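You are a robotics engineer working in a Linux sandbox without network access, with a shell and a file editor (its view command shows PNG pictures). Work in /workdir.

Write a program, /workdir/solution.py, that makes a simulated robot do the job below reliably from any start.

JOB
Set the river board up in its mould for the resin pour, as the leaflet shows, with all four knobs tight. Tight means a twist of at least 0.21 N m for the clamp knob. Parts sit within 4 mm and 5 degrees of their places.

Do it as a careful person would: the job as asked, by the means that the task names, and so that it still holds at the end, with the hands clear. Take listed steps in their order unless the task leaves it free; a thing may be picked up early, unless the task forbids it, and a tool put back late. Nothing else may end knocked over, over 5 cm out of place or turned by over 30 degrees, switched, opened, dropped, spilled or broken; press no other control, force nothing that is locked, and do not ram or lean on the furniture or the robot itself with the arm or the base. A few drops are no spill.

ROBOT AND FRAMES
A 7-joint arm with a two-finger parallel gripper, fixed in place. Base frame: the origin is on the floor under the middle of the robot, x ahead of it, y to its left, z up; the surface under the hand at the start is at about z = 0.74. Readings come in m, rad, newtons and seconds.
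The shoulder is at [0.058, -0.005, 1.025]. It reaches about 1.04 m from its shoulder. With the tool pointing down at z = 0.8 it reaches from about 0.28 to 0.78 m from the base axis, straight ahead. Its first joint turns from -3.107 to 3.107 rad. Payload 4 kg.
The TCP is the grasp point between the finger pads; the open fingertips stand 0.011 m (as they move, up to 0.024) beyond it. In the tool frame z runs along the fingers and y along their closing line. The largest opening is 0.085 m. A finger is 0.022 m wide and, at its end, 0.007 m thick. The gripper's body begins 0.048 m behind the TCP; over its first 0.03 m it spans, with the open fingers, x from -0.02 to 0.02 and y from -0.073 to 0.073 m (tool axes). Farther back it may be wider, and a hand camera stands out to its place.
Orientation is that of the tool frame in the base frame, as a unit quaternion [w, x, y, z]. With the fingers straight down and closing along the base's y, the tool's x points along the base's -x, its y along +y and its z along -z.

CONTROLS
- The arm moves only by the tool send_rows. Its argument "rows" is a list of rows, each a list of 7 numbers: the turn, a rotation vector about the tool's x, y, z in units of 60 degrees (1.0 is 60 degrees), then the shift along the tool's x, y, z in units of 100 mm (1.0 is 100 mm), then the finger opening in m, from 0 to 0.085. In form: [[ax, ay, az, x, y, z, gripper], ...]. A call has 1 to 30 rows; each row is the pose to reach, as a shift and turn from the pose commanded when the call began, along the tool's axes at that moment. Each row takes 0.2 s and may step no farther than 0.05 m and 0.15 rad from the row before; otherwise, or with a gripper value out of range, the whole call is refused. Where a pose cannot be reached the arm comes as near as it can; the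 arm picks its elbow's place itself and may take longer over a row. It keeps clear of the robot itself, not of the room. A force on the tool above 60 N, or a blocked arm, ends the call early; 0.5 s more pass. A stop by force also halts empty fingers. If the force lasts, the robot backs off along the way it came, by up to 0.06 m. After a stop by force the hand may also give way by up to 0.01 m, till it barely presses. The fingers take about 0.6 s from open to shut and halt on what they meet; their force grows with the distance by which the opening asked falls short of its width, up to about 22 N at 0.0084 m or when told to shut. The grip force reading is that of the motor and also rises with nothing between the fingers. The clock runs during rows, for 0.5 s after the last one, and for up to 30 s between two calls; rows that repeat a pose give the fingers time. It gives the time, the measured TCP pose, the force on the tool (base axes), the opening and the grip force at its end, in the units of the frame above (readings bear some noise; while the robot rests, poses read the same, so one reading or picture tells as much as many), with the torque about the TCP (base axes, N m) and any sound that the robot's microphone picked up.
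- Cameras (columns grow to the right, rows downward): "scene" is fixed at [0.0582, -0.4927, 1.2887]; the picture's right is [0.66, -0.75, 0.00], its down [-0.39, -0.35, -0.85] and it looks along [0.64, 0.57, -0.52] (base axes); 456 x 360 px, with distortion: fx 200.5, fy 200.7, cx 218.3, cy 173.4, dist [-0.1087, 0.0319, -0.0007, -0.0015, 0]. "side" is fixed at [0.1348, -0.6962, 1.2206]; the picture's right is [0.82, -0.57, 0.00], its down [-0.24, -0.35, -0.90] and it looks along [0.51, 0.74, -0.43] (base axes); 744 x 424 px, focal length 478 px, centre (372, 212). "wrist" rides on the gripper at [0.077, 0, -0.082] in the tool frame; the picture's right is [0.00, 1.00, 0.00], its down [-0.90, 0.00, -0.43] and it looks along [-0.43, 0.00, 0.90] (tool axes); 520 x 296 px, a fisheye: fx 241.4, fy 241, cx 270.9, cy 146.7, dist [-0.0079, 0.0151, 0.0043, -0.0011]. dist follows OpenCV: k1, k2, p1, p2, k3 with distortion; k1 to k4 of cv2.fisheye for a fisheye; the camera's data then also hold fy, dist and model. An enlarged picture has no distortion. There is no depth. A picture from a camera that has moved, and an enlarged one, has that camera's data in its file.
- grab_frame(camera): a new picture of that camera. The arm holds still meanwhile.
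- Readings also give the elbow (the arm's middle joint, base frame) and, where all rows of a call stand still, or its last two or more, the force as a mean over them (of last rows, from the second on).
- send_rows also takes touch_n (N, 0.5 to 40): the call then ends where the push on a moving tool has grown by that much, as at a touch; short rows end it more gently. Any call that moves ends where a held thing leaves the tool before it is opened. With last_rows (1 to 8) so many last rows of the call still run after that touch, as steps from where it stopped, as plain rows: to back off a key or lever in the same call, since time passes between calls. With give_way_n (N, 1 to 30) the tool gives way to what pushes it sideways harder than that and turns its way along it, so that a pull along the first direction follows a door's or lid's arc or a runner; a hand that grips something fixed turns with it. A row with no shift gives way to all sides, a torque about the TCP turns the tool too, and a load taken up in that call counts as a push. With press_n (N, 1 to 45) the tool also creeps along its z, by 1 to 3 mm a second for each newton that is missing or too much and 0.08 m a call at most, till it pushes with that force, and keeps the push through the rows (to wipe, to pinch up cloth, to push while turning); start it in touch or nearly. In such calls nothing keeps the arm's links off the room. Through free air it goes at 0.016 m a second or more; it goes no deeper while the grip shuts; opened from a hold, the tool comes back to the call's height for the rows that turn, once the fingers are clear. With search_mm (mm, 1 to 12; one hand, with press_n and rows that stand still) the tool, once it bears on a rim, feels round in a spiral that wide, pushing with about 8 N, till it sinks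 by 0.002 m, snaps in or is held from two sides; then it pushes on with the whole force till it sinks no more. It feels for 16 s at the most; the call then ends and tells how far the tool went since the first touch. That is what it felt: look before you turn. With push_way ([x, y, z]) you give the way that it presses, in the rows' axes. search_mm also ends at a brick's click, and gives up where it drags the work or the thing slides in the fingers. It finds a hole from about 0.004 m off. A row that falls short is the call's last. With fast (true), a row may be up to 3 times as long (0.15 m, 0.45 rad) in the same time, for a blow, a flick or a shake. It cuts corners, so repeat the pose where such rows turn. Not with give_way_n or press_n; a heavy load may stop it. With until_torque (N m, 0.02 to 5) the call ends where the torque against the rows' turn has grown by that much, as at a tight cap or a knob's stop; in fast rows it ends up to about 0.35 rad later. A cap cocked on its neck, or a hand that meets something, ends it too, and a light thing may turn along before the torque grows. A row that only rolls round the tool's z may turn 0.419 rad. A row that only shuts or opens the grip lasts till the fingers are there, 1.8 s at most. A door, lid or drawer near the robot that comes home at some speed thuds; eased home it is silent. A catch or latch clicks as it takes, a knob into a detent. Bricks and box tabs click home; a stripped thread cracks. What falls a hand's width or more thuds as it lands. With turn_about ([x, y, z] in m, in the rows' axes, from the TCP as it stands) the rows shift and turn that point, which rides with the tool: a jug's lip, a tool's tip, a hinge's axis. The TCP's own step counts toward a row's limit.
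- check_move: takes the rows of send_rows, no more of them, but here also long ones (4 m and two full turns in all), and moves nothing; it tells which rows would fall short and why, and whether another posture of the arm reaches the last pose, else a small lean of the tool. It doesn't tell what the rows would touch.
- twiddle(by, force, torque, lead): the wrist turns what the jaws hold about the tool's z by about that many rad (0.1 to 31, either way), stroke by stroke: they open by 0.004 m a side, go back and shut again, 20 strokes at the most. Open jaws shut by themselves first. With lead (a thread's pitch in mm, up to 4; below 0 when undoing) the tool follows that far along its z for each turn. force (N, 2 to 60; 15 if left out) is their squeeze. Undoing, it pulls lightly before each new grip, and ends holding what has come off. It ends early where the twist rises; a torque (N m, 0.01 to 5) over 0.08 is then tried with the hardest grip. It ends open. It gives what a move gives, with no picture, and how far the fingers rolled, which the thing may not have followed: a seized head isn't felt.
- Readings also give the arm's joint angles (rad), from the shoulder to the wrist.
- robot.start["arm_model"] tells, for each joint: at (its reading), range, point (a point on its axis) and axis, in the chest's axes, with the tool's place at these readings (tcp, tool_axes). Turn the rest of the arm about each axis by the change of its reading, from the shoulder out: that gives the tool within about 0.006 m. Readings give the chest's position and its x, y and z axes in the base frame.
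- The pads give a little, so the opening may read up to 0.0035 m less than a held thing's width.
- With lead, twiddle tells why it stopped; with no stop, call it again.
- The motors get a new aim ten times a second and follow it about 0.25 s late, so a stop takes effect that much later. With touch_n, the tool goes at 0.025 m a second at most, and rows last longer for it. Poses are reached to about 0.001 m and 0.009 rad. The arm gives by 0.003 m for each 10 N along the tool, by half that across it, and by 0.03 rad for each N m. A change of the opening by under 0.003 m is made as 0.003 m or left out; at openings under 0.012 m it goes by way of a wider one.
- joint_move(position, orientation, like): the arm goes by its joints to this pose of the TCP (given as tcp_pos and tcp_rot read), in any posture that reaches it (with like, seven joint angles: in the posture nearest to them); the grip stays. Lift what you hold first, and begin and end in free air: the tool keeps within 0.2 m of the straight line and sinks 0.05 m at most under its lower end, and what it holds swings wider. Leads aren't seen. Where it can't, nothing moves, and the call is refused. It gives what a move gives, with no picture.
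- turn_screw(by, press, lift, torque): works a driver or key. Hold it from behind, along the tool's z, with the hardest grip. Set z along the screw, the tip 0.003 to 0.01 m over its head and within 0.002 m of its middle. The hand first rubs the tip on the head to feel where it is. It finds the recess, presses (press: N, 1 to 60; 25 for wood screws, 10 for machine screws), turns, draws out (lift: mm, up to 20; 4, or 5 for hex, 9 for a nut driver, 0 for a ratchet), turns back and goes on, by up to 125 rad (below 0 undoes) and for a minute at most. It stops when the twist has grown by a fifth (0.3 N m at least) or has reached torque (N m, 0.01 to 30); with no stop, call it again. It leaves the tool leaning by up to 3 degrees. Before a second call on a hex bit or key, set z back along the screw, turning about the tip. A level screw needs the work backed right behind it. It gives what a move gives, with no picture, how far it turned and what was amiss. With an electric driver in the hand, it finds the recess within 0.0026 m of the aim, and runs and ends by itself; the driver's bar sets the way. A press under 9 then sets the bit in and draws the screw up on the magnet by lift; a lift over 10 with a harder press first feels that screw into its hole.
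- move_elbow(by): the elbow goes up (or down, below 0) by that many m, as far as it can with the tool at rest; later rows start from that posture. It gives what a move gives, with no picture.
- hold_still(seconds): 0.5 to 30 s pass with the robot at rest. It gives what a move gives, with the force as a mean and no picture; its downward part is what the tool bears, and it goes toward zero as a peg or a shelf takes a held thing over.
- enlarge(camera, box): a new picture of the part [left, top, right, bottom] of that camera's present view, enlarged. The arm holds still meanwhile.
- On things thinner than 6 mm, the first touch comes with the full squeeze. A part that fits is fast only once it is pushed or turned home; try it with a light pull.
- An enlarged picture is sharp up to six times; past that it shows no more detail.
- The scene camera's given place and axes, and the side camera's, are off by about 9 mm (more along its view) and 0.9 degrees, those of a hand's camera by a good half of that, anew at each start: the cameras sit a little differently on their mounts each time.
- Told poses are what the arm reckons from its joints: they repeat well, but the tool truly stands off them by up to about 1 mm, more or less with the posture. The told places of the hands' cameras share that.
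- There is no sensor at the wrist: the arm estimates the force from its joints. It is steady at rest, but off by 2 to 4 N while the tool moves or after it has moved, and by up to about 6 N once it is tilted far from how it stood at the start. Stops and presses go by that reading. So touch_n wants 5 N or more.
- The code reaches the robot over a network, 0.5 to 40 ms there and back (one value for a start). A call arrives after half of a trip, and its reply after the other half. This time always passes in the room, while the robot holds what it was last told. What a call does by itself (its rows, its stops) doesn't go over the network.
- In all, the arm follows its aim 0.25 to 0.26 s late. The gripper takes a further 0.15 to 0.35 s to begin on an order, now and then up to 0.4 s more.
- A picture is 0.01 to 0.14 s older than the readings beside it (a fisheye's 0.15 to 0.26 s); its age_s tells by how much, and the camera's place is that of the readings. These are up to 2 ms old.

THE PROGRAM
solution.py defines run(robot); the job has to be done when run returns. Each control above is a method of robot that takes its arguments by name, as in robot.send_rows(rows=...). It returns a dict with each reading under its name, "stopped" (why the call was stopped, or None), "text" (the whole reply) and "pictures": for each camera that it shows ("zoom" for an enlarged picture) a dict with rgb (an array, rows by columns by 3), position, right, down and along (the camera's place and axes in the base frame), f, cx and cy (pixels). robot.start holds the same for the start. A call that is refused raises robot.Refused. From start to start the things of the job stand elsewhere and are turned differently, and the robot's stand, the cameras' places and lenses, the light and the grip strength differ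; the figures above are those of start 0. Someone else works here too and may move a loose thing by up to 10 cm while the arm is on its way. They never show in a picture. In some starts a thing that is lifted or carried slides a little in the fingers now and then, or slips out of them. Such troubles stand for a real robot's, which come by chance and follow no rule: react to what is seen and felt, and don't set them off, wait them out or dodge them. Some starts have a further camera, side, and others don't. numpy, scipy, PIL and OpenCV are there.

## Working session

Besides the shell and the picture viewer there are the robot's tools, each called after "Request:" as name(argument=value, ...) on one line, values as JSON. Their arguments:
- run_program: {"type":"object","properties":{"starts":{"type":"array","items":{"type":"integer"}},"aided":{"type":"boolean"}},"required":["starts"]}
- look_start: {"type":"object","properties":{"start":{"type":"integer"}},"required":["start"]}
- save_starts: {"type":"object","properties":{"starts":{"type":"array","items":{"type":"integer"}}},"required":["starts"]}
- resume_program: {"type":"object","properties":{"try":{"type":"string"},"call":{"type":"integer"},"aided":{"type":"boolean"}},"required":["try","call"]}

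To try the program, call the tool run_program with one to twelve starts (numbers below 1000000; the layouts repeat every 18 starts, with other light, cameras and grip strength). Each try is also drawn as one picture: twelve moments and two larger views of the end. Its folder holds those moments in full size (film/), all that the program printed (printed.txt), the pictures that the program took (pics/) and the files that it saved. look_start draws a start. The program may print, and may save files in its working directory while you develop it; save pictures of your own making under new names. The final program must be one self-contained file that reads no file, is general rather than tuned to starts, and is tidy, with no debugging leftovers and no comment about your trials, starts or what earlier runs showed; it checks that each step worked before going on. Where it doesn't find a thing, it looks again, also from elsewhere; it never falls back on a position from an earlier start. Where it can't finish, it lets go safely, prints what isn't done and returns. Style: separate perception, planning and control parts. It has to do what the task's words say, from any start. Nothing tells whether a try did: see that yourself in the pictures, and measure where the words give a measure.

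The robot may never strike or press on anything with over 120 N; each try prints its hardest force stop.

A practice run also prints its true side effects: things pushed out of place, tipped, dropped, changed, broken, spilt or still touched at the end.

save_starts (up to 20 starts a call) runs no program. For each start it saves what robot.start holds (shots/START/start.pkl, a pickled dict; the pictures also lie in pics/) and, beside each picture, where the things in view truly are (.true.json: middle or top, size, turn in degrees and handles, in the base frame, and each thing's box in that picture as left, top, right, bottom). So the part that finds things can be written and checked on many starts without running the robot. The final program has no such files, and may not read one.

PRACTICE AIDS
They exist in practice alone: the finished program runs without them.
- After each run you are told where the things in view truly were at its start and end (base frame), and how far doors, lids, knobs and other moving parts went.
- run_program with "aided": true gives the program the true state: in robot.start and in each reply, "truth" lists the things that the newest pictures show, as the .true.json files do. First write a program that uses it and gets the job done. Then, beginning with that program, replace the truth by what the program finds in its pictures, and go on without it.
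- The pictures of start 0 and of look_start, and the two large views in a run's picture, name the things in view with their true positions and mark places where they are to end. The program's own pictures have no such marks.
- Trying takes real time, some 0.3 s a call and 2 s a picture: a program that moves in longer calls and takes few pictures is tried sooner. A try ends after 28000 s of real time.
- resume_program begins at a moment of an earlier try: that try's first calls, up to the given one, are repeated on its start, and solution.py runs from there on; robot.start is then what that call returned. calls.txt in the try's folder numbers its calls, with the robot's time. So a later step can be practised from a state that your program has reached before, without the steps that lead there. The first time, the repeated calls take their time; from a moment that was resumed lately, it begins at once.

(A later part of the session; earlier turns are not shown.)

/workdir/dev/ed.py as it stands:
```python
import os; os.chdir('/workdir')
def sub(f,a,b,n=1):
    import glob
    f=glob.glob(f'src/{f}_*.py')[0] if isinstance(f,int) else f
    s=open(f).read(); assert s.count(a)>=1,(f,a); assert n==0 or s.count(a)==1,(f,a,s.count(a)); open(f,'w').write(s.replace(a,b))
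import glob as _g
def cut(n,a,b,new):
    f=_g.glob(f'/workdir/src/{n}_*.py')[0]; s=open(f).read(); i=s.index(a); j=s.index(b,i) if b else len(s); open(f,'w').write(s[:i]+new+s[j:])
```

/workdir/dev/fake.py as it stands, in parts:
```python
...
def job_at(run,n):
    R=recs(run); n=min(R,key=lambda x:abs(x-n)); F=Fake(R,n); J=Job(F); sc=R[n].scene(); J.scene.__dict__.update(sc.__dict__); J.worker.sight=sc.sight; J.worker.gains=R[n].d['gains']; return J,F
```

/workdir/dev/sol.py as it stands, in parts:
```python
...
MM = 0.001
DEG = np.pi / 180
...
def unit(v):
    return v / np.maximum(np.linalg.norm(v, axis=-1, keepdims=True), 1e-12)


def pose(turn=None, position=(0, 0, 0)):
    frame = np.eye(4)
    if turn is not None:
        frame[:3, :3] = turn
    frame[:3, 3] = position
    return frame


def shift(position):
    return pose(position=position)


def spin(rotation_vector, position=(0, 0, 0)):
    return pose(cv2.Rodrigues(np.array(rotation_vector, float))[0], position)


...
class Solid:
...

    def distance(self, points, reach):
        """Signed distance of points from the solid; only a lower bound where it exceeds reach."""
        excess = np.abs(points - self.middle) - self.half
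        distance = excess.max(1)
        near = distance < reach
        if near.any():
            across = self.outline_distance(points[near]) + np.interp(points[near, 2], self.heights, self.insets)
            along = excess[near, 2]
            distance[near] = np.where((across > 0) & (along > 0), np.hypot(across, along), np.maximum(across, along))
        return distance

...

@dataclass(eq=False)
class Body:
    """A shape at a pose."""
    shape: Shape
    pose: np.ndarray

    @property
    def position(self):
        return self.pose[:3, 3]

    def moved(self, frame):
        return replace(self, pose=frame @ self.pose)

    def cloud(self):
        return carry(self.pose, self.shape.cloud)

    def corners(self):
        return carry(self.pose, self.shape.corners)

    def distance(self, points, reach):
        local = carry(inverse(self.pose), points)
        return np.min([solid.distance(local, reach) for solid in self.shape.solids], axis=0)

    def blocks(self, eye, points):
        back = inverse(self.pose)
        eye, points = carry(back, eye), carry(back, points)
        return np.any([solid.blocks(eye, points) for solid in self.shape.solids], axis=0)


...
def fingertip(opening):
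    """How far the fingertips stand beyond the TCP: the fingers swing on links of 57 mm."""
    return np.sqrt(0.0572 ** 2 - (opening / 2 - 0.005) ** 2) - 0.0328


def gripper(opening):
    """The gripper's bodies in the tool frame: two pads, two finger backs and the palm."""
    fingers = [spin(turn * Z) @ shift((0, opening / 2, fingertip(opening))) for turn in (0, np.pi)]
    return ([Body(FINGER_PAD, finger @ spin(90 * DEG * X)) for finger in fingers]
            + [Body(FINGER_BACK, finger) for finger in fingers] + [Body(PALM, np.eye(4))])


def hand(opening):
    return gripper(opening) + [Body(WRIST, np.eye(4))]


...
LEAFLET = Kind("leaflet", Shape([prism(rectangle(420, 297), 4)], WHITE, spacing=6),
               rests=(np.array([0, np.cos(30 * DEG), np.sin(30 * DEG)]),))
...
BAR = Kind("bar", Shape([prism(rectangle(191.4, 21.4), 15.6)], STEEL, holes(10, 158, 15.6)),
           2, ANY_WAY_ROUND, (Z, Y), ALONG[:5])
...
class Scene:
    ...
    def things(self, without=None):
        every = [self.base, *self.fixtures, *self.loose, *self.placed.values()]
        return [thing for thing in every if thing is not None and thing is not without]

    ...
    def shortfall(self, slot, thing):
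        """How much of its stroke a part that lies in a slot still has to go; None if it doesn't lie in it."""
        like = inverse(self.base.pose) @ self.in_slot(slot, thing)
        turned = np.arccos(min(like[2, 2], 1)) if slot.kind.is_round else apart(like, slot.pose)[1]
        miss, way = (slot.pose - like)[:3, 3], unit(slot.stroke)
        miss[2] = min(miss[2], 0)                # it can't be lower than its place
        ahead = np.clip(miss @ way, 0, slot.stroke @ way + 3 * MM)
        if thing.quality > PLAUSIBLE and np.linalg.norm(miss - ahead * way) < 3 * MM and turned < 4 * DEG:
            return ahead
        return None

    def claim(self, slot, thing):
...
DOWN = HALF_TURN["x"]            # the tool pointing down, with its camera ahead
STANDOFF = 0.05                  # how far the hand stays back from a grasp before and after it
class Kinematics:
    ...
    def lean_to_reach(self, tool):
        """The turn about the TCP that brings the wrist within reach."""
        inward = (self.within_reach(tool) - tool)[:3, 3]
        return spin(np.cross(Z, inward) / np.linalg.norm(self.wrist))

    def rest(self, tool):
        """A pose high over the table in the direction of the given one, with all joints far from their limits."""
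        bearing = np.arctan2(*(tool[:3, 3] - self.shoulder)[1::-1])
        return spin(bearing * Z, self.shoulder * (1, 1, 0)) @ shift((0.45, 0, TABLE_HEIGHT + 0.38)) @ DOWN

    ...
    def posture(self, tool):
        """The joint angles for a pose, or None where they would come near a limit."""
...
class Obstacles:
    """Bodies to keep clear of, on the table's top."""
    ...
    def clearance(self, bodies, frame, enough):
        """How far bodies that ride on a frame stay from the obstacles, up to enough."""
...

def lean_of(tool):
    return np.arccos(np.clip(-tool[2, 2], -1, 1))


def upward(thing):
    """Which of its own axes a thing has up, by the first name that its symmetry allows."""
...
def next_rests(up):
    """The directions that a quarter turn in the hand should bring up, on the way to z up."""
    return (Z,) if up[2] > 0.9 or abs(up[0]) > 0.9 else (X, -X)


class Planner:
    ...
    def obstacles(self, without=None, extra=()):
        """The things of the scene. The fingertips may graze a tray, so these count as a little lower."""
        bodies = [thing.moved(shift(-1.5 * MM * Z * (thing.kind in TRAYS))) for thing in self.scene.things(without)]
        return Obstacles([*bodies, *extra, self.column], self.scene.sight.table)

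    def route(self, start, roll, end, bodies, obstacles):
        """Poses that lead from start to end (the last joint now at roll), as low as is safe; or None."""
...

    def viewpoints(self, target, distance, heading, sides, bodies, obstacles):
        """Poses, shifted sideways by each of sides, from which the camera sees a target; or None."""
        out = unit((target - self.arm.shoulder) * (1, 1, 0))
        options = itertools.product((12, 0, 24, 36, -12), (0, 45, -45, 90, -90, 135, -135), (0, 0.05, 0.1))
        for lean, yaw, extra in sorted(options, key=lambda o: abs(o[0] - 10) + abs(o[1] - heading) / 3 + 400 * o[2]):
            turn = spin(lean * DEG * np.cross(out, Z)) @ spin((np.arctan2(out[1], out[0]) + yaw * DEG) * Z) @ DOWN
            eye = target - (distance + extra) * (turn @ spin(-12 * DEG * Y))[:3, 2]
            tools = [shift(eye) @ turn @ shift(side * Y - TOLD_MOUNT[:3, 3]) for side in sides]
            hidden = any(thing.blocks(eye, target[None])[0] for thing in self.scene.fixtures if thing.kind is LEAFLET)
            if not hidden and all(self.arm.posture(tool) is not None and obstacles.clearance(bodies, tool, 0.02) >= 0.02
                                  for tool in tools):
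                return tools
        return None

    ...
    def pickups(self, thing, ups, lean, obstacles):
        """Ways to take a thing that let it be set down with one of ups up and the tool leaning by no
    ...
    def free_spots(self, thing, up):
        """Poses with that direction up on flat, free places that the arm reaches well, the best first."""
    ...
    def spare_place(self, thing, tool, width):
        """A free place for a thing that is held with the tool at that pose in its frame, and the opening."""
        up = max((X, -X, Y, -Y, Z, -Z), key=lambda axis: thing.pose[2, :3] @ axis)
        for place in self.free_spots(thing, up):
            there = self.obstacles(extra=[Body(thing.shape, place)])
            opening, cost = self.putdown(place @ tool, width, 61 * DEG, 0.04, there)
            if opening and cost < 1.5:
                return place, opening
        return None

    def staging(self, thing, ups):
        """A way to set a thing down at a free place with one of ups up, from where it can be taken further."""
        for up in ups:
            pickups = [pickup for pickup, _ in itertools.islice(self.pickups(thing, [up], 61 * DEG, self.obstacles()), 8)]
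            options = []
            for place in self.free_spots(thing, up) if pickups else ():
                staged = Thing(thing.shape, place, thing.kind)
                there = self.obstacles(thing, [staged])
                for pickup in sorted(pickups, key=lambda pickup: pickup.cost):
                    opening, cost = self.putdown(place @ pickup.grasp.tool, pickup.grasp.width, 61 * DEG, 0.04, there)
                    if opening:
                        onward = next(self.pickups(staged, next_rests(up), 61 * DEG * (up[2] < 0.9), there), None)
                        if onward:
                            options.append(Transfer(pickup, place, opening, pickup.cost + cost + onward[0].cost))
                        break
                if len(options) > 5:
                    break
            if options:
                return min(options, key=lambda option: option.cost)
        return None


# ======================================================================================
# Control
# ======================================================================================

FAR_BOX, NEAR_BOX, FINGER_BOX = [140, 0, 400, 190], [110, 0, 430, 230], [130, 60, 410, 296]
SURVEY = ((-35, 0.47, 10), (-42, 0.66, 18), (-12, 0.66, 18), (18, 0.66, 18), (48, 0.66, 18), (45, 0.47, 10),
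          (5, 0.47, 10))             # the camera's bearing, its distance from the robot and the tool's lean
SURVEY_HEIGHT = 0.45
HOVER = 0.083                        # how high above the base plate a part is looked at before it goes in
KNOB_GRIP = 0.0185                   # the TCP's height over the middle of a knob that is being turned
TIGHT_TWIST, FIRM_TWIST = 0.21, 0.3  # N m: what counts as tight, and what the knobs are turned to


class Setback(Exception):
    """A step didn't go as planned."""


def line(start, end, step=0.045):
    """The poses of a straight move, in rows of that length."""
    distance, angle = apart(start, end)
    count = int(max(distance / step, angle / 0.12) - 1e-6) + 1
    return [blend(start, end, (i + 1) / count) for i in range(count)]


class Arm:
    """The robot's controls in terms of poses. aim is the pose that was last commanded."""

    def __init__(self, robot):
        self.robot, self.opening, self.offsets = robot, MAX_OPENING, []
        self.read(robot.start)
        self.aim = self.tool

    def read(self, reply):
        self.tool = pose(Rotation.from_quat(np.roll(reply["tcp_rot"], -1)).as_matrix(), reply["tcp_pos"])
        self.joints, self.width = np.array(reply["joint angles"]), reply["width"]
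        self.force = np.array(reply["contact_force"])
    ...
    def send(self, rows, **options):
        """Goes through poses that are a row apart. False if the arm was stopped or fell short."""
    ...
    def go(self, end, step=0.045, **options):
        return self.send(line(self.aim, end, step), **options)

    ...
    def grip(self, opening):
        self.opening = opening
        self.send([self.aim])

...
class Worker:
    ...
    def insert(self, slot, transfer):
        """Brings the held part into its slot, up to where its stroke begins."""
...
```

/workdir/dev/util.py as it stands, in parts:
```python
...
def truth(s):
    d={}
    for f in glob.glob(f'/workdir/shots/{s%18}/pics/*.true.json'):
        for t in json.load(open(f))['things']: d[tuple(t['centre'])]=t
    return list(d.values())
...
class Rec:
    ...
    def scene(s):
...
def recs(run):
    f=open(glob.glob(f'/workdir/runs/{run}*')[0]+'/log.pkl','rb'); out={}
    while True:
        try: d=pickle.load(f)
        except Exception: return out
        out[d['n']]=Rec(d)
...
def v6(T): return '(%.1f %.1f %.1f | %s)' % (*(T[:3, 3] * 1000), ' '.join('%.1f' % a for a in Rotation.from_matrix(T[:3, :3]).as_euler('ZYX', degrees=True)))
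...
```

View /workdir/tmp/m.png

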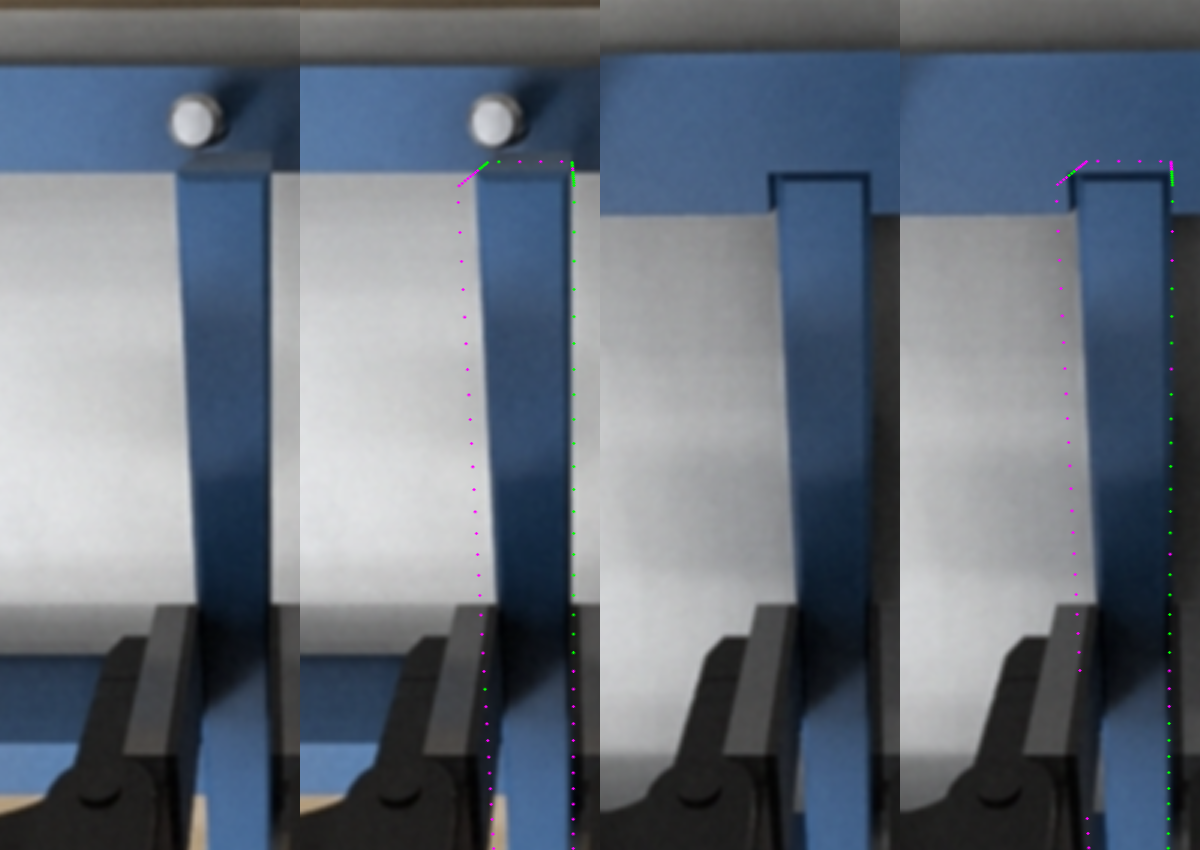

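```bash
cd /workdir; cat > tmp/e2.py <<'E'
import sys; sys.path.insert(0,'dev')
from ed import *
sub(5,'''    def viewpoints(self, target,''','''    def detour(self, start, roll, end, bodies, obstacles):
        """Like route, but by way of a pose behind the end, or of one high up."""
        behind = [shift(rise * Z) @ end @ shift(-back * Z) for back in (0.06, 0.12) for rise in (0, 0.1, 0.2)]
        aloft = [shift(rise * Z) @ self.arm.rest(spin(turn * DEG * Z) @ end)
                 for turn in (0, 25, -25, 50, -50) for rise in (0, 0.1)]
        for via in behind + aloft:
            joints = self.arm.posture(via)
            if joints is not None and obstacles.clearance(bodies, via, 0.02) >= 0.02:
                last = self.route(via, joints[6], end, bodies, obstacles)
                first = last and self.route(start, roll, via, bodies, obstacles)
                if first:
                    return first + last
        return None

    def viewpoints(self, target,''')
sub(5,'''        for place in self.free_spots(thing, up):
            there = self.obstacles(extra=[Body(thing.shape, place)])
''','''        for place in self.free_spots(thing, up):
            tips, bottom = (lowest(body.moved(place)) for body in (gripper(width)[0].moved(tool), Body(thing.shape, np.eye(4))))
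            place = shift(max(bottom + 4 * MM - tips, 0) * Z) @ place
            there = self.obstacles(extra=[Body(thing.shape, place)])
''')
sub(5,'''def lean_of(tool):''','''@dataclass(eq=False)
class Shove:
    """The pose of the shut fingers behind a thing, and how far they push it from there."""
    tool: np.ndarray
    stroke: np.ndarray


def lean_of(tool):''')
cut(5,'''        return None
''' if False else '''            if options:
                return min(options, key=lambda option: option.cost)
        return None''',None,'''            if options:
                return min(options, key=lambda option: option.cost)
        return None

    def pushers(self, thing, way, obstacles):
        """The poses in which the shut fingers stand behind a thing to push it that way, the lowest first."""
        cloud, side = thing.cloud(), np.cross(Z, way)
        for offset, yaw in itertools.product((0, 3, -3, 6, -6), (0, 90, 180, 270)):
            middle = thing.position + offset * MM * side
            near = cloud[np.abs((cloud - middle) @ side) < 7 * MM]
            along = (near - middle) @ way
            end = near[along < along.min() + 8 * MM, 2]
            behind = middle * (1, 1, 0) + (along.min() - (11 if yaw % 180 else 15) * MM) * way
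            for height in np.arange(end.min() + 3 * MM, end.max() - 4 * MM, 4 * MM):
                upright = shift(behind + height * Z) @ spin((np.arctan2(way[1], way[0]) + yaw * DEG) * Z) @ DOWN
                lean = self.arm.lean_to_reach(shift((fingertip(0) + STANDOFF) * Z) @ upright)
                tool = pose(lean[:3, :3] @ upright[:3, :3], upright[:3, 3]) @ shift(-fingertip(0) * Z)
                if self.arm.posture(tool) is not None and all(
                        obstacles.clearance(hand(0), shift(rise * Z) @ tool, MM) >= MM for rise in (0, 0.02, STANDOFF)):
                    yield tool
                    break

    def shove(self, thing, ups):
        """A push that frees a thing which is too hemmed in to be taken, or at least shifts it; or None."""
        here, around = self.obstacles(), self.obstacles(thing)
        slack = min(around.clearance([thing], shift(2 * MM * Z), 0), 0) - 1.5 * MM
        length = max(thing.pose[:3, :3].T, key=lambda axis: np.linalg.norm(axis[:2]) + 0.3 * abs(axis @ thing.pose[:3, 0]))
        options = []
        for turn in range(0, 360, 45 if thing.kind.is_round else 90):
            way = spin(turn * DEG * Z)[:3, :3] @ unit(length * (1, 1, 0))
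            for tool in self.pushers(thing, way, here):
                strokes = list(itertools.takewhile(lambda stroke: (
                    around.clearance([thing], shift(stroke + 2 * MM * Z), 0) > slack
                    and around.clearance(hand(0), shift(stroke) @ tool, MM) > 0
                    and self.arm.posture(shift(stroke) @ tool) is not None
                    and cv2.pointPolygonTest(self.scene.sight.top, (thing.position + stroke)[:2].tolist(), True) > 0.04
                ), np.outer(np.arange(1, 15) * 0.01, way)))
                if strokes:
                    options += [Shove(tool, stroke) for stroke in strokes[::-2]]
                    break

        def cost(shove):
            pushed = thing.moved(shift(shove.stroke))
            onward = next(self.pickups(pushed, ups, 61 * DEG, self.obstacles(thing, [pushed])), None)
            return onward[0].cost + 10 * np.linalg.norm(shove.stroke) if onward else 50 - np.linalg.norm(shove.stroke)

        return min(options, key=cost, default=None)
''')
sub(1,'''    def distance(self, points, reach):
        local''','''    @property
    def bottom(self):
        return self.corners()[:, 2].min()

    @property
    def top(self):
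        return self.corners()[:, 2].max()

    def distance(self, points, reach):
        local''')
sub(5,'''            tips, bottom = (lowest(body.moved(place)) for body in (gripper(width)[0].moved(tool), Body(thing.shape, np.eye(4))))
            place = shift(max(bottom + 4 * MM - tips, 0) * Z) @ place
''','''            tips = min(pad.moved(place @ tool).bottom for pad in gripper(width)[:2])
            place = shift(max(Body(thing.shape, place).bottom + 4 * MM - tips, 0) * Z) @ place
''')
E
python tmp/e2.py; grep -n "corners()\[:, 2\]" src/*.py; cat > tmp/d36.py <<'E'
import sys; sys.path.insert(0,'dev')
from fake import *
def ptr(p): return p and f'tool{v6(p.pickup.tool)} b{p.pickup.grasp.bite*1e3:.0f} o{p.pickup.opening*1e3:.0f} goal{v6(p.goal)} c{p.cost:.2f}'
import re
for run in ('021_start36','021_start25'):
    ns=[int(l.split()[0]) for l in open(f'runs/{run}/log.txt') if '! fill there is no way to take' in l]
    for n in ns[:2]:
        R=recs(run); m=min(x for x in R if x>n)
        J,F=job_at(run,m); P=J.planner
        for t in [t for t in J.scene.loose if t.kind is BAR]:
            t0=time.time(); ups=next_rests(upward(t))+(upward(t),); s=P.shove(t,ups)
            print(run,n,v6(t.pose),upward(t),s and (v6(s.tool),s.stroke*1000),'%.1fs'%(time.time()-t0))
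            if s:
                keep=t.pose; t.pose=shift(s.stroke)@t.pose; print('   ',ptr(P.staging(t,ups))); t.pose=keep
E
python tmp/d36.py
```

```text
src/1_geometry.py:255:        return self.corners()[:, 2].min()
src/1_geometry.py:259:        return self.corners()[:, 2].max()
src/4_sight.py:138:            top = other.position[2] if other.kind is BASE else other.corners()[:, 2].max()
src/4_sight.py:303:        self.table = base.corners()[:, 2].min()
src/6_control.py:252:        bottom = thing.corners()[:, 2].min()
src/6_control.py:309:        bottom = self.held.moved(self.arm.aim).corners()[:, 2].min()
src/6_control.py:330:            tops = [Body(slot.kind.shape, place).corners()[:, 2].max() for place in (self.arm.tool @ self.held.pose, goal)]
src/6_control.py:376:    return HOVER - Body(slot.kind.shape, slot.pose).corners()[:, 2].min()
021_start36 478 (664.6 -86.9 752.4 | -0.9 -0.1 97.2) [0. 1. 0.] None 0.6s
021_start36 484 (664.9 -88.7 751.1 | -0.9 -0.0 89.9) [0. 1. 0.] None 0.6s
021_start25 591 (503.3 -124.1 756.8 | -0.6 -0.2 6.2) [0. 0. 1.] ('(610.0 -119.2 784.5 | -90.6 0.0 -180.0)', array([-119.994,    1.242,    0.   ])) 4.3s
    tool(0.0 0.0 19.1 | 0.0 0.0 180.0) b13 o30 goal(400.0 440.0 747.8 | 60.0 0.0 0.0) c2.92
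021_start25 591 (508.5 -94.4 754.3 | -0.7 -0.1 -29.6) [0. 0. 1.] ('(615.2 -95.6 785.5 | -90.7 0.0 180.0)', array([-139.991,    1.603,    0.   ])) 13.0s
    tool(0.0 0.0 24.1 | 0.0 0.0 180.0) b8 o30 goal(400.0 440.0 747.8 | 60.0 0.0 0.0) c3.35
021_start25 597 (503.3 -124.1 756.8 | -0.6 -0.2 6.2) [0. 0. 1.] ('(610.0 -119.2 784.5 | -90.6 0.0 -180.0)', array([-119.994,    1.242,    0.   ])) 1.5s
    tool(0.0 0.0 19.1 | 0.0 0.0 180.0) b13 o30 goal(400.0 440.0 747.8 | 60.0 0.0 0.0) c2.92
021_start25 597 (508.8 -91.6 755.0 | -0.7 0.0 -14.2) [0. 0. 1.] ('(615.5 -93.0 784.3 | -90.7 0.0 -180.0)', array([-139.989,    1.789,    0.   ])) 5.9s
    tool(0.0 0.0 19.1 | 0.0 0.0 180.0) b13 o30 goal(400.0 440.0 747.8 | 60.0 0.0 0.0) c2.89
```

```bash
cd /workdir; cat > tmp/d36b.py <<'E'
import sys; sys.path.insert(0,'dev')
from fake import *
J,F=job_at('021_start36',487); P=J.planner
t=min([t for t in J.scene.loose if t.kind is BAR],key=lambda t:t.position[2]); print(v6(t.pose))
for o in J.scene.things():
    if np.linalg.norm(o.position-t.position)<0.25: print(o.kind.name,v6(o.pose))
here,around=P.obstacles(),P.obstacles(t)
print('slack',around.clearance([t],shift(2*MM*Z),0))
for way in (X,-X):
    way=unit(t.pose[:3,0]*(1,1,0))*way[0]
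    for tool in P.pushers(t,way,here):
        print(way,v6(tool),[ '%.1f/%.1f'%(1000*around.clearance([t],shift(d*way+2*MM*Z),0.005),1000*around.clearance(hand(0),shift(d*way)@tool,0.005)) for d in (0,0.01,0.02,0.05,0.1,0.14)])
E
python tmp/d36b.py
```

```text
(664.9 -88.7 751.1 | -0.9 -0.0 89.9)
base (650.6 85.4 760.0 | -91.0 0.0 -0.0)
tray (599.7 -238.4 743.9 | 0.1 -0.0 -0.0)
knob (576.8 -298.0 761.6 | 0.1 -0.0 -0.0)
knob (527.8 -290.0 761.8 | -1.4 -0.0 0.0)
bar (664.9 -88.7 751.1 | -0.9 -0.0 89.9)
long wall (729.8 83.4 780.0 | 88.7 -0.0 -0.0)
long wall (570.8 86.8 780.1 | -91.0 -0.0 0.0)
short wall (648.2 -45.9 779.9 | -1.3 -0.0 -0.0)
pale slab (697.1 84.2 770.5 | -91.0 0.0 -0.0)
dark slab (602.5 86.1 770.4 | -91.0 0.0 0.0)
key (653.5 84.8 774.9 | -0.5 -0.0 -0.0)
key (647.8 133.8 775.0 | -0.3 -0.0 0.0)
key (654.5 37.2 775.0 | -0.2 -0.0 -0.0)
pad (696.3 -10.4 790.0 | -91.1 -0.0 -0.0)
pad (601.0 -9.0 790.0 | -91.0 0.0 -0.0)
bar (649.4 -9.3 808.0 | -0.8 -0.0 -0.0)
slack 0.0
```

```bash
cd /workdir; python - <<'E'
import sys; sys.path.insert(0,'dev')
from ed import *
sub(5,"(along.min() - (11 if yaw % 180 else 15) * MM) * way","(along.min() - 16 * MM) * way")
sub(4,"else other.corners()[:, 2].max()","else other.top")
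sub(4,"base.corners()[:, 2].min()","base.bottom")
sub(6,"thing.corners()[:, 2].min()","thing.bottom")
sub(6,"self.held.moved(self.arm.aim).corners()[:, 2].min()","self.held.moved(self.arm.aim).bottom")
sub(6,"Body(slot.kind.shape, slot.pose).corners()[:, 2].min()","Body(slot.kind.shape, slot.pose).bottom")
E
python tmp/d36b.py | tail -n +17 | cut -c1-170| head -12; python tmp/d36.py
```

```text
bar (649.4 -9.3 808.0 | -0.8 -0.0 -0.0)
slack 0.0
[ 1.    -0.017  0.   ] (553.1 -92.8 771.6 | 89.1 0.0 180.0) ['0.9/2.7', '0.9/2.5', '0.9/2.4', '-4.4/2.0', '-4.4/1.7', '-4.4/1.5']
[ 1.    -0.017  0.   ] (553.1 -92.8 771.6 | -90.9 0.0 -180.0) ['0.9/2.7', '0.9/2.5', '0.9/2.4', '-4.4/2.0', '-4.4/1.7', '-4.4/1.5']
021_start36 478 (664.6 -86.9 752.4 | -0.9 -0.1 97.2) [0. 1. 0.] ('(552.8 -91.1 767.8 | 89.1 0.0 180.0)', array([29.996, -0.477,  0.   ])) 2.6s
    None
021_start36 484 (664.9 -88.7 751.1 | -0.9 -0.0 89.9) [0. 1. 0.] ('(553.1 -92.8 771.6 | 89.1 0.0 180.0)', array([29.996, -0.497,  0.   ])) 1.8s
    None
021_start25 591 (503.3 -124.1 756.8 | -0.6 -0.2 6.2) [0. 0. 1.] ('(615.0 -125.2 783.8 | -90.6 0.0 -180.0)', array([-119.994,    1.242,    0.   ])) 3.6s
    tool(0.0 0.0 19.1 | 0.0 0.0 180.0) b13 o30 goal(400.0 440.0 747.8 | 60.0 0.0 0.0) c2.92
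021_start25 591 (508.5 -94.4 754.3 | -0.7 -0.1 -29.6) [0. 0. 1.] ('(396.8 -93.1 785.3 | -0.7 0.0 180.0)', array([29.998, -0.343,  0.   ])) 3.5s
    None
021_start25 597 (503.3 -124.1 756.8 | -0.6 -0.2 6.2) [0. 0. 1.] ('(615.0 -125.2 783.8 | -90.6 0.0 -180.0)', array([-119.994,    1.242,    0.   ])) 1.4s
    tool(0.0 0.0 19.1 | 0.0 0.0 180.0) b13 o30 goal(400.0 440.0 747.8 | 60.0 0.0 0.0) c2.92
021_start25 597 (508.8 -91.6 755.0 | -0.7 0.0 -14.2) [0. 0. 1.] ('(397.1 -90.2 784.5 | -0.7 0.0 180.0)', array([39.997, -0.511,  0.   ])) 1.7s
    None
```

```bash
cd /workdir; cat >> tmp/d36b.py <<'E'
print([(o.kind.name,v6(o.pose),(o.corners()[o.corners()[:,2]<0.76]*1000).round()[:4,:2].tolist()) for o in J.scene.fixtures if o.kind is LEAFLET])
way=-unit(t.pose[:3,0]*(1,1,0))
for yaw in (0,90,180,270):
    tool=shift((776*MM,-95*MM,0.752))@spin((np.pi+yaw*DEG)*Z)@DOWN@shift(-fingertip(0)*Z)
    print(yaw,P.arm.posture(tool),[(o.kind.name,round(1000*Obstacles([o],0.74).clearance(hand(0),tool,0.01),1)) for o in J.scene.things() if Obstacles([o],0.74).clearance(hand(0),tool,0.01)<0.008])
E
python tmp/d36b.py | tail -5 | cut -c1-250
```

```text
[('leaflet', '(866.5 73.5 873.5 | -90.0 -0.0 60.0)', [[794.0, 283.0], [794.0, -137.0], [790.0, 283.0], [791.0, -137.0]])]
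0 None [('tray', np.float64(6.0)), ('bar', np.float64(4.4))]
90 [-0.134  1.342  0.     0.339  0.     1.461 -1.437] [('leaflet', np.float64(-4.3)), ('tray', np.float64(6.8)), ('bar', np.float64(2.4))]
180 [-0.134  1.344  0.     0.335  0.     1.463  0.134] [('leaflet', np.float64(-10.1)), ('tray', np.float64(6.0)), ('bar', np.float64(4.4))]
270 [-0.134  1.344  0.     0.335  0.     1.463  1.705] [('leaflet', np.float64(-4.3)), ('tray', np.float64(6.8)), ('bar', np.float64(2.4))]
```

```bash
cd /workdir; python - <<'E'
import sys; sys.path.insert(0,'dev')
from util import *
for s in (12,):
  for t in truth(s): print(t['name'],t['centre'],t['yaw'],t['tilt'],t['foot_top_z'])
E
cat dev/build.py; cat dev/resume.py
```

```text
mould base [0.497, 0.081, 0.785] -92.0 0 [0.74, 0.831]
long mould wall [0.441, 0.512, 0.768] -2.0 0 [0.748, 0.788]
short mould wall [0.722, -0.211, 0.76] 9.0 0 [0.74, 0.78]
hold-down bar [0.51, -0.128, 0.756] -90.0 0 [0.748, 0.764]
long mould wall [0.439, 0.463, 0.768] -2.0 0 [0.748, 0.788]
short mould wall [0.53, -0.293, 0.768] -90.0 0 [0.748, 0.788]
hold-down bar [0.51, -0.183, 0.756] -90.0 0 [0.748, 0.764]
dark wood slab [0.437, 0.402, 0.758] -2.0 0 [0.748, 0.768]
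pale wood slab [0.416, 0.316, 0.758] 2.0 0 [0.748, 0.768]
bow-tie key [0.296, -0.086, 0.76] 146.0 8 [0.74, 0.781]
bow-tie key [0.339, -0.183, 0.763] -90.0 0 [0.748, 0.778]
bow-tie key [0.376, -0.227, 0.763] -86.0 0 [0.748, 0.778]
pressure pad [0.59, -0.352, 0.758] -90.0 0 [0.748, 0.768]
pressure pad [0.535, -0.352, 0.758] -90.0 0 [0.748, 0.768]
pressure pad [0.476, -0.334, 0.758] -87.0 0 [0.748, 0.768]
pressure pad [0.26, -0.372, 0.752] -90.0 91 [0.738, 0.766]
import glob,sys
src=''.join(open(f).read() for f in sorted(glob.glob('/workdir/src/[0-9]_*.py')))
open('/workdir/dev/sol.py','w').write(src)
extra=''.join('\n\n'+open(f).read() for f in sys.argv[1:] if f!='final')
if len(sys.argv)>1: open('/workdir/solution.py','w').write(src+extra)
# resume.py RUN call [extra.py]: writes solution.py that resumes with the scene as logged at the picture at/after that call
from util import *
import base64
R=recs(sys.argv[1]); n=int(sys.argv[2]); ns=sorted(R)
d=R[min(x for x in ns if x>=n)].d
s=int(sys.argv[1].split('start')[1])
if R[ns[0]].d.get('start'): st=R[ns[0]].d['start']
else: st=pickle.load(open(f'shots/{s}/start.pkl','rb'))
state=dict(mount=d['mount'].tolist(),table=float(d['table']),top=d['top'].tolist(),gains=d['gains'].tolist(),n=n,
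  things=[(a,b,P.tolist(),float(q),w) for a,b,P,q,w in d['things']],
  start=json.loads(json.dumps({k:st[k] for k in ('arm_model','chest axes','chest position')},default=lambda x:x.tolist())))
code='''
_STATE=%r
def _restore(job):
    w=job.worker; sc=job.scene; S=_STATE; _D['n']=S['n']
    sc.sight.mount=np.array(S['mount']); sc.sight.table=S['table']; sc.sight.top=np.float32(S['top']); w.gains=np.array(S['gains'])
    w.arm.opening=w.arm.width
    kinds={k.name:k for k in (BASE,LEAFLET,*KIT)}; slots=list(itertools.chain(*STEPS.values()))
    for tag,name,P,q,wd in S['things']:
        P=np.array(P); k=kinds.get(name) or min(TRAYS,key=lambda k:abs(k.shape.size[1]-wd)); t=Thing(k.shape,P,k,q)
        if k is BASE: sc.base=t
        elif tag=='fix': sc.fixtures.append(t)
        elif tag=='loose': sc.loose.append(t)
        elif tag=='held': w.held=t; w.arm.opening=0
        else: sc.placed[min((x for x in slots if x.kind is k),key=lambda x:np.linalg.norm((sc.base.pose@x.pose)[:3,3]-P[:3,3]))]=t
Job.begin=_restore
_run2=run
def run(robot):
    for k,v in _STATE['start'].items(): robot.start.setdefault(k,v)
    robot.start.update(_STATE['start'])
    _run2(robot)
''' % state
open('dev/_res.py','w').write(code)
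os.system('python dev/build.py dev/hook.py dev/_res.py '+' '.join(sys.argv[3:]))
```

```bash
cd /workdir; cat > tmp/drag.py <<'E'
def run(robot):
    arm=Arm(robot); arm.grip(0)
    for name,p,way,press in (("bar",(0.51,-0.128,0.764),(-0.04,0,0),8),("wall",(0.722,-0.211,0.78),(0.005,-0.03,0),8),("key",(0.376,-0.227,0.778),(-0.03,0,0),8),("pad",(0.59,-0.352,0.768),(0.02,0,0),6),("slab",(0.416,0.316,0.768),(-0.03,0,0),8)):
        tool=shift(np.array(p)+fingertip(0)*Z)@DOWN
        arm.go(shift(0.1*Z)@tool); arm.go(shift(0.005*Z)@tool)
        arm.go(shift(-0.005*Z)@tool,0.002,touch_n=6); a=arm.tool[:3,3]
        arm.send([arm.aim]*2+line(arm.aim,shift(way)@arm.aim,0.004),press_n=press)
        print(name,a,arm.tool[:3,3],arm.force); arm.aim=arm.tool
        arm.go(shift(0.1*Z)@arm.aim)
E
python dev/build.py tmp/drag.py
```

```text
(no output)
```

Request:
run_program(starts=[12])

```text
start 12: the program ran to its end; ended at 35 s after 26 calls; force stops 0; side effects: none; picture: runs/023_start12/film.png
truly, at the start (base frame, m): mould base middle [0.497, 0.081, 0.785], turned -92.0 degrees; long mould wall middle [0.441, 0.512, 0.768], turned -2.0 degrees; short mould wall middle [0.722, -0.211, 0.76], turned 9.0 degrees; hold-down bar middle [0.51, -0.128, 0.756], turned -90.0 degrees; long mould wall middle [0.439, 0.463, 0.768], turned -2.0 degrees; short mould wall middle [0.53, -0.293, 0.768], turned -90.0 degrees; hold-down bar middle [0.51, -0.183, 0.756], turned -90.0 degrees; dark wood slab middle [0.437, 0.402, 0.758], turned -2.0 degrees; pale wood slab middle [0.416, 0.316, 0.758], turned 2.0 degrees; bow-tie key middle [0.296, -0.086, 0.76], turned 146.0 degrees; bow-tie key middle [0.339, -0.183, 0.763], turned -90.0 degrees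; bow-tie key middle [0.376, -0.227, 0.763], turned -86.0 degrees; pressure pad middle [0.59, -0.352, 0.758], turned -90.0 degrees; pressure pad middle [0.535, -0.352, 0.758], turned -90.0 degrees; pressure pad middle [0.476, -0.334, 0.758], turned -87.0 degrees; pressure pad middle [0.26, -0.372, 0.752], turned -90.0 degrees
truly, at the end (base frame, m): mould base middle [0.497, 0.081, 0.785], turned -92.0 degrees; long mould wall middle [0.441, 0.512, 0.768], turned -2.0 degrees; short mould wall middle [0.722, -0.211, 0.76], turned 9.0 degrees; hold-down bar middle [0.51, -0.128, 0.756], turned -90.0 degrees; long mould wall middle [0.439, 0.463, 0.768], turned -2.0 degrees; short mould wall middle [0.53, -0.293, 0.768], turned -90.0 degrees; hold-down bar middle [0.51, -0.183, 0.756], turned -90.0 degrees; dark wood slab middle [0.437, 0.402, 0.758], turned -2.0 degrees; pale wood slab middle [0.416, 0.316, 0.758], turned 2.0 degrees; bow-tie key middle [0.296, -0.086, 0.76], turned 146.0 degrees; bow-tie key middle [0.339, -0.183, 0.763], turned -90.0 degrees; bow-tie key middle [0.376, -0.227, 0.763], turned -86.0 degrees; pressure pad middle [0.59, -0.352, 0.758], turned -90.0 degrees; pressure pad middle [0.535, -0.352, 0.758], turned -90.0 degrees; pressure pad middle [0.476, -0.334, 0.758], turned -87.0 degrees; pressure pad middle [0.26, -0.372, 0.752], turned -90.0 degrees
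bar [0.4188 0.1023 1.0021] [0.3788 0.1014 0.9726] [ 1.1  0.5 -0.1]
wall [0.3809 0.0988 1.0682] [0.3821 0.0833 1.0522] [-1.2 -0.1  1.8]
key [0.3785 0.0795 1.0457] [0.3487 0.0799 1.0213] [-0.2 -0.8  0.9]
pad [0.3477 0.0768 1.0872] [0.3539 0.0774 1.0808] [-1.6 -0.9  0.9]
slab [0.354  0.098  1.0574] [0.3254 0.0982 1.0349] [-0.1 -0.1 -0.6]
```

```bash
cd /workdir; sed -i 's/    arm=Arm(robot); arm.grip(0)/    w=Worker(robot); arm=w.arm; w.unwind(); arm.grip(0)/' tmp/drag.py; python dev/build.py tmp/drag.py
```

```text
(no output)
```

Request:
run_program(starts=[12])

```text
start 12: the program ran to its end; ended at 61 s after 28 calls; force stops 0; side effects: none; picture: runs/024_start12/film.png
truly, at the start (base frame, m): mould base middle [0.497, 0.081, 0.785], turned -92.0 degrees; long mould wall middle [0.441, 0.512, 0.768], turned -2.0 degrees; short mould wall middle [0.722, -0.211, 0.76], turned 9.0 degrees; hold-down bar middle [0.51, -0.128, 0.756], turned -90.0 degrees; long mould wall middle [0.439, 0.463, 0.768], turned -2.0 degrees; short mould wall middle [0.53, -0.293, 0.768], turned -90.0 degrees; hold-down bar middle [0.51, -0.183, 0.756], turned -90.0 degrees; dark wood slab middle [0.437, 0.402, 0.758], turned -2.0 degrees; pale wood slab middle [0.416, 0.316, 0.758], turned 2.0 degrees; bow-tie key middle [0.296, -0.086, 0.76], turned 146.0 degrees; bow-tie key middle [0.339, -0.183, 0.763], turned -90.0 degrees; bow-tie key middle [0.376, -0.227, 0.763], turned -86.0 degrees; pressure pad middle [0.59, -0.352, 0.758], turned -90.0 degrees; pressure pad middle [0.535, -0.352, 0.758], turned -90.0 degrees; pressure pad middle [0.476, -0.334, 0.758], turned -87.0 degrees; pressure pad middle [0.26, -0.372, 0.752], turned -90.0 degrees
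truly, at the end (base frame, m): mould base middle [0.497, 0.081, 0.785], turned -92.0 degrees; long mould wall middle [0.441, 0.512, 0.768], turned -2.0 degrees; short mould wall middle [0.729, -0.24, 0.76], turned 9.0 degrees; hold-down bar middle [0.472, -0.128, 0.756], turned -90.0 degrees; long mould wall middle [0.439, 0.463, 0.768], turned -2.0 degrees; short mould wall middle [0.53, -0.293, 0.768], turned -90.0 degrees; hold-down bar middle [0.51, -0.183, 0.756], turned -90.0 degrees; dark wood slab middle [0.437, 0.402, 0.758], turned -2.0 degrees; pale wood slab middle [0.388, 0.317, 0.758], turned 2.0 degrees; bow-tie key middle [0.296, -0.086, 0.76], turned 146.0 degrees; bow-tie key middle [0.339, -0.183, 0.763], turned -90.0 degrees; bow-tie key middle [0.347, -0.227, 0.763], turned -86.0 degrees; pressure pad middle [0.608, -0.352, 0.758], turned -90.0 degrees; pressure pad middle [0.535, -0.352, 0.758], turned -90.0 degrees; pressure pad middle [0.476, -0.334, 0.758], turned -87.0 degrees; pressure pad middle [0.26, -0.372, 0.752], turned -90.0 degrees
bar [ 0.51   -0.1274  0.7884] [ 0.4717 -0.1275  0.7882] [1.7 0.  6.9]
wall [ 0.7213 -0.2104  0.8047] [ 0.7278 -0.2397  0.8046] [-0.5  1.3  7.3]
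key [ 0.3744 -0.227   0.8024] [ 0.3459 -0.2283  0.8022] [ 3.1 -1.4  7.4]
pad [ 0.5911 -0.3516  0.7924] [ 0.6096 -0.3528  0.7924] [-2.8  1.   4.9]
slab [0.4136 0.3162 0.7921] [0.3857 0.3182 0.7923] [-0.4 -1.5  6.4]
```

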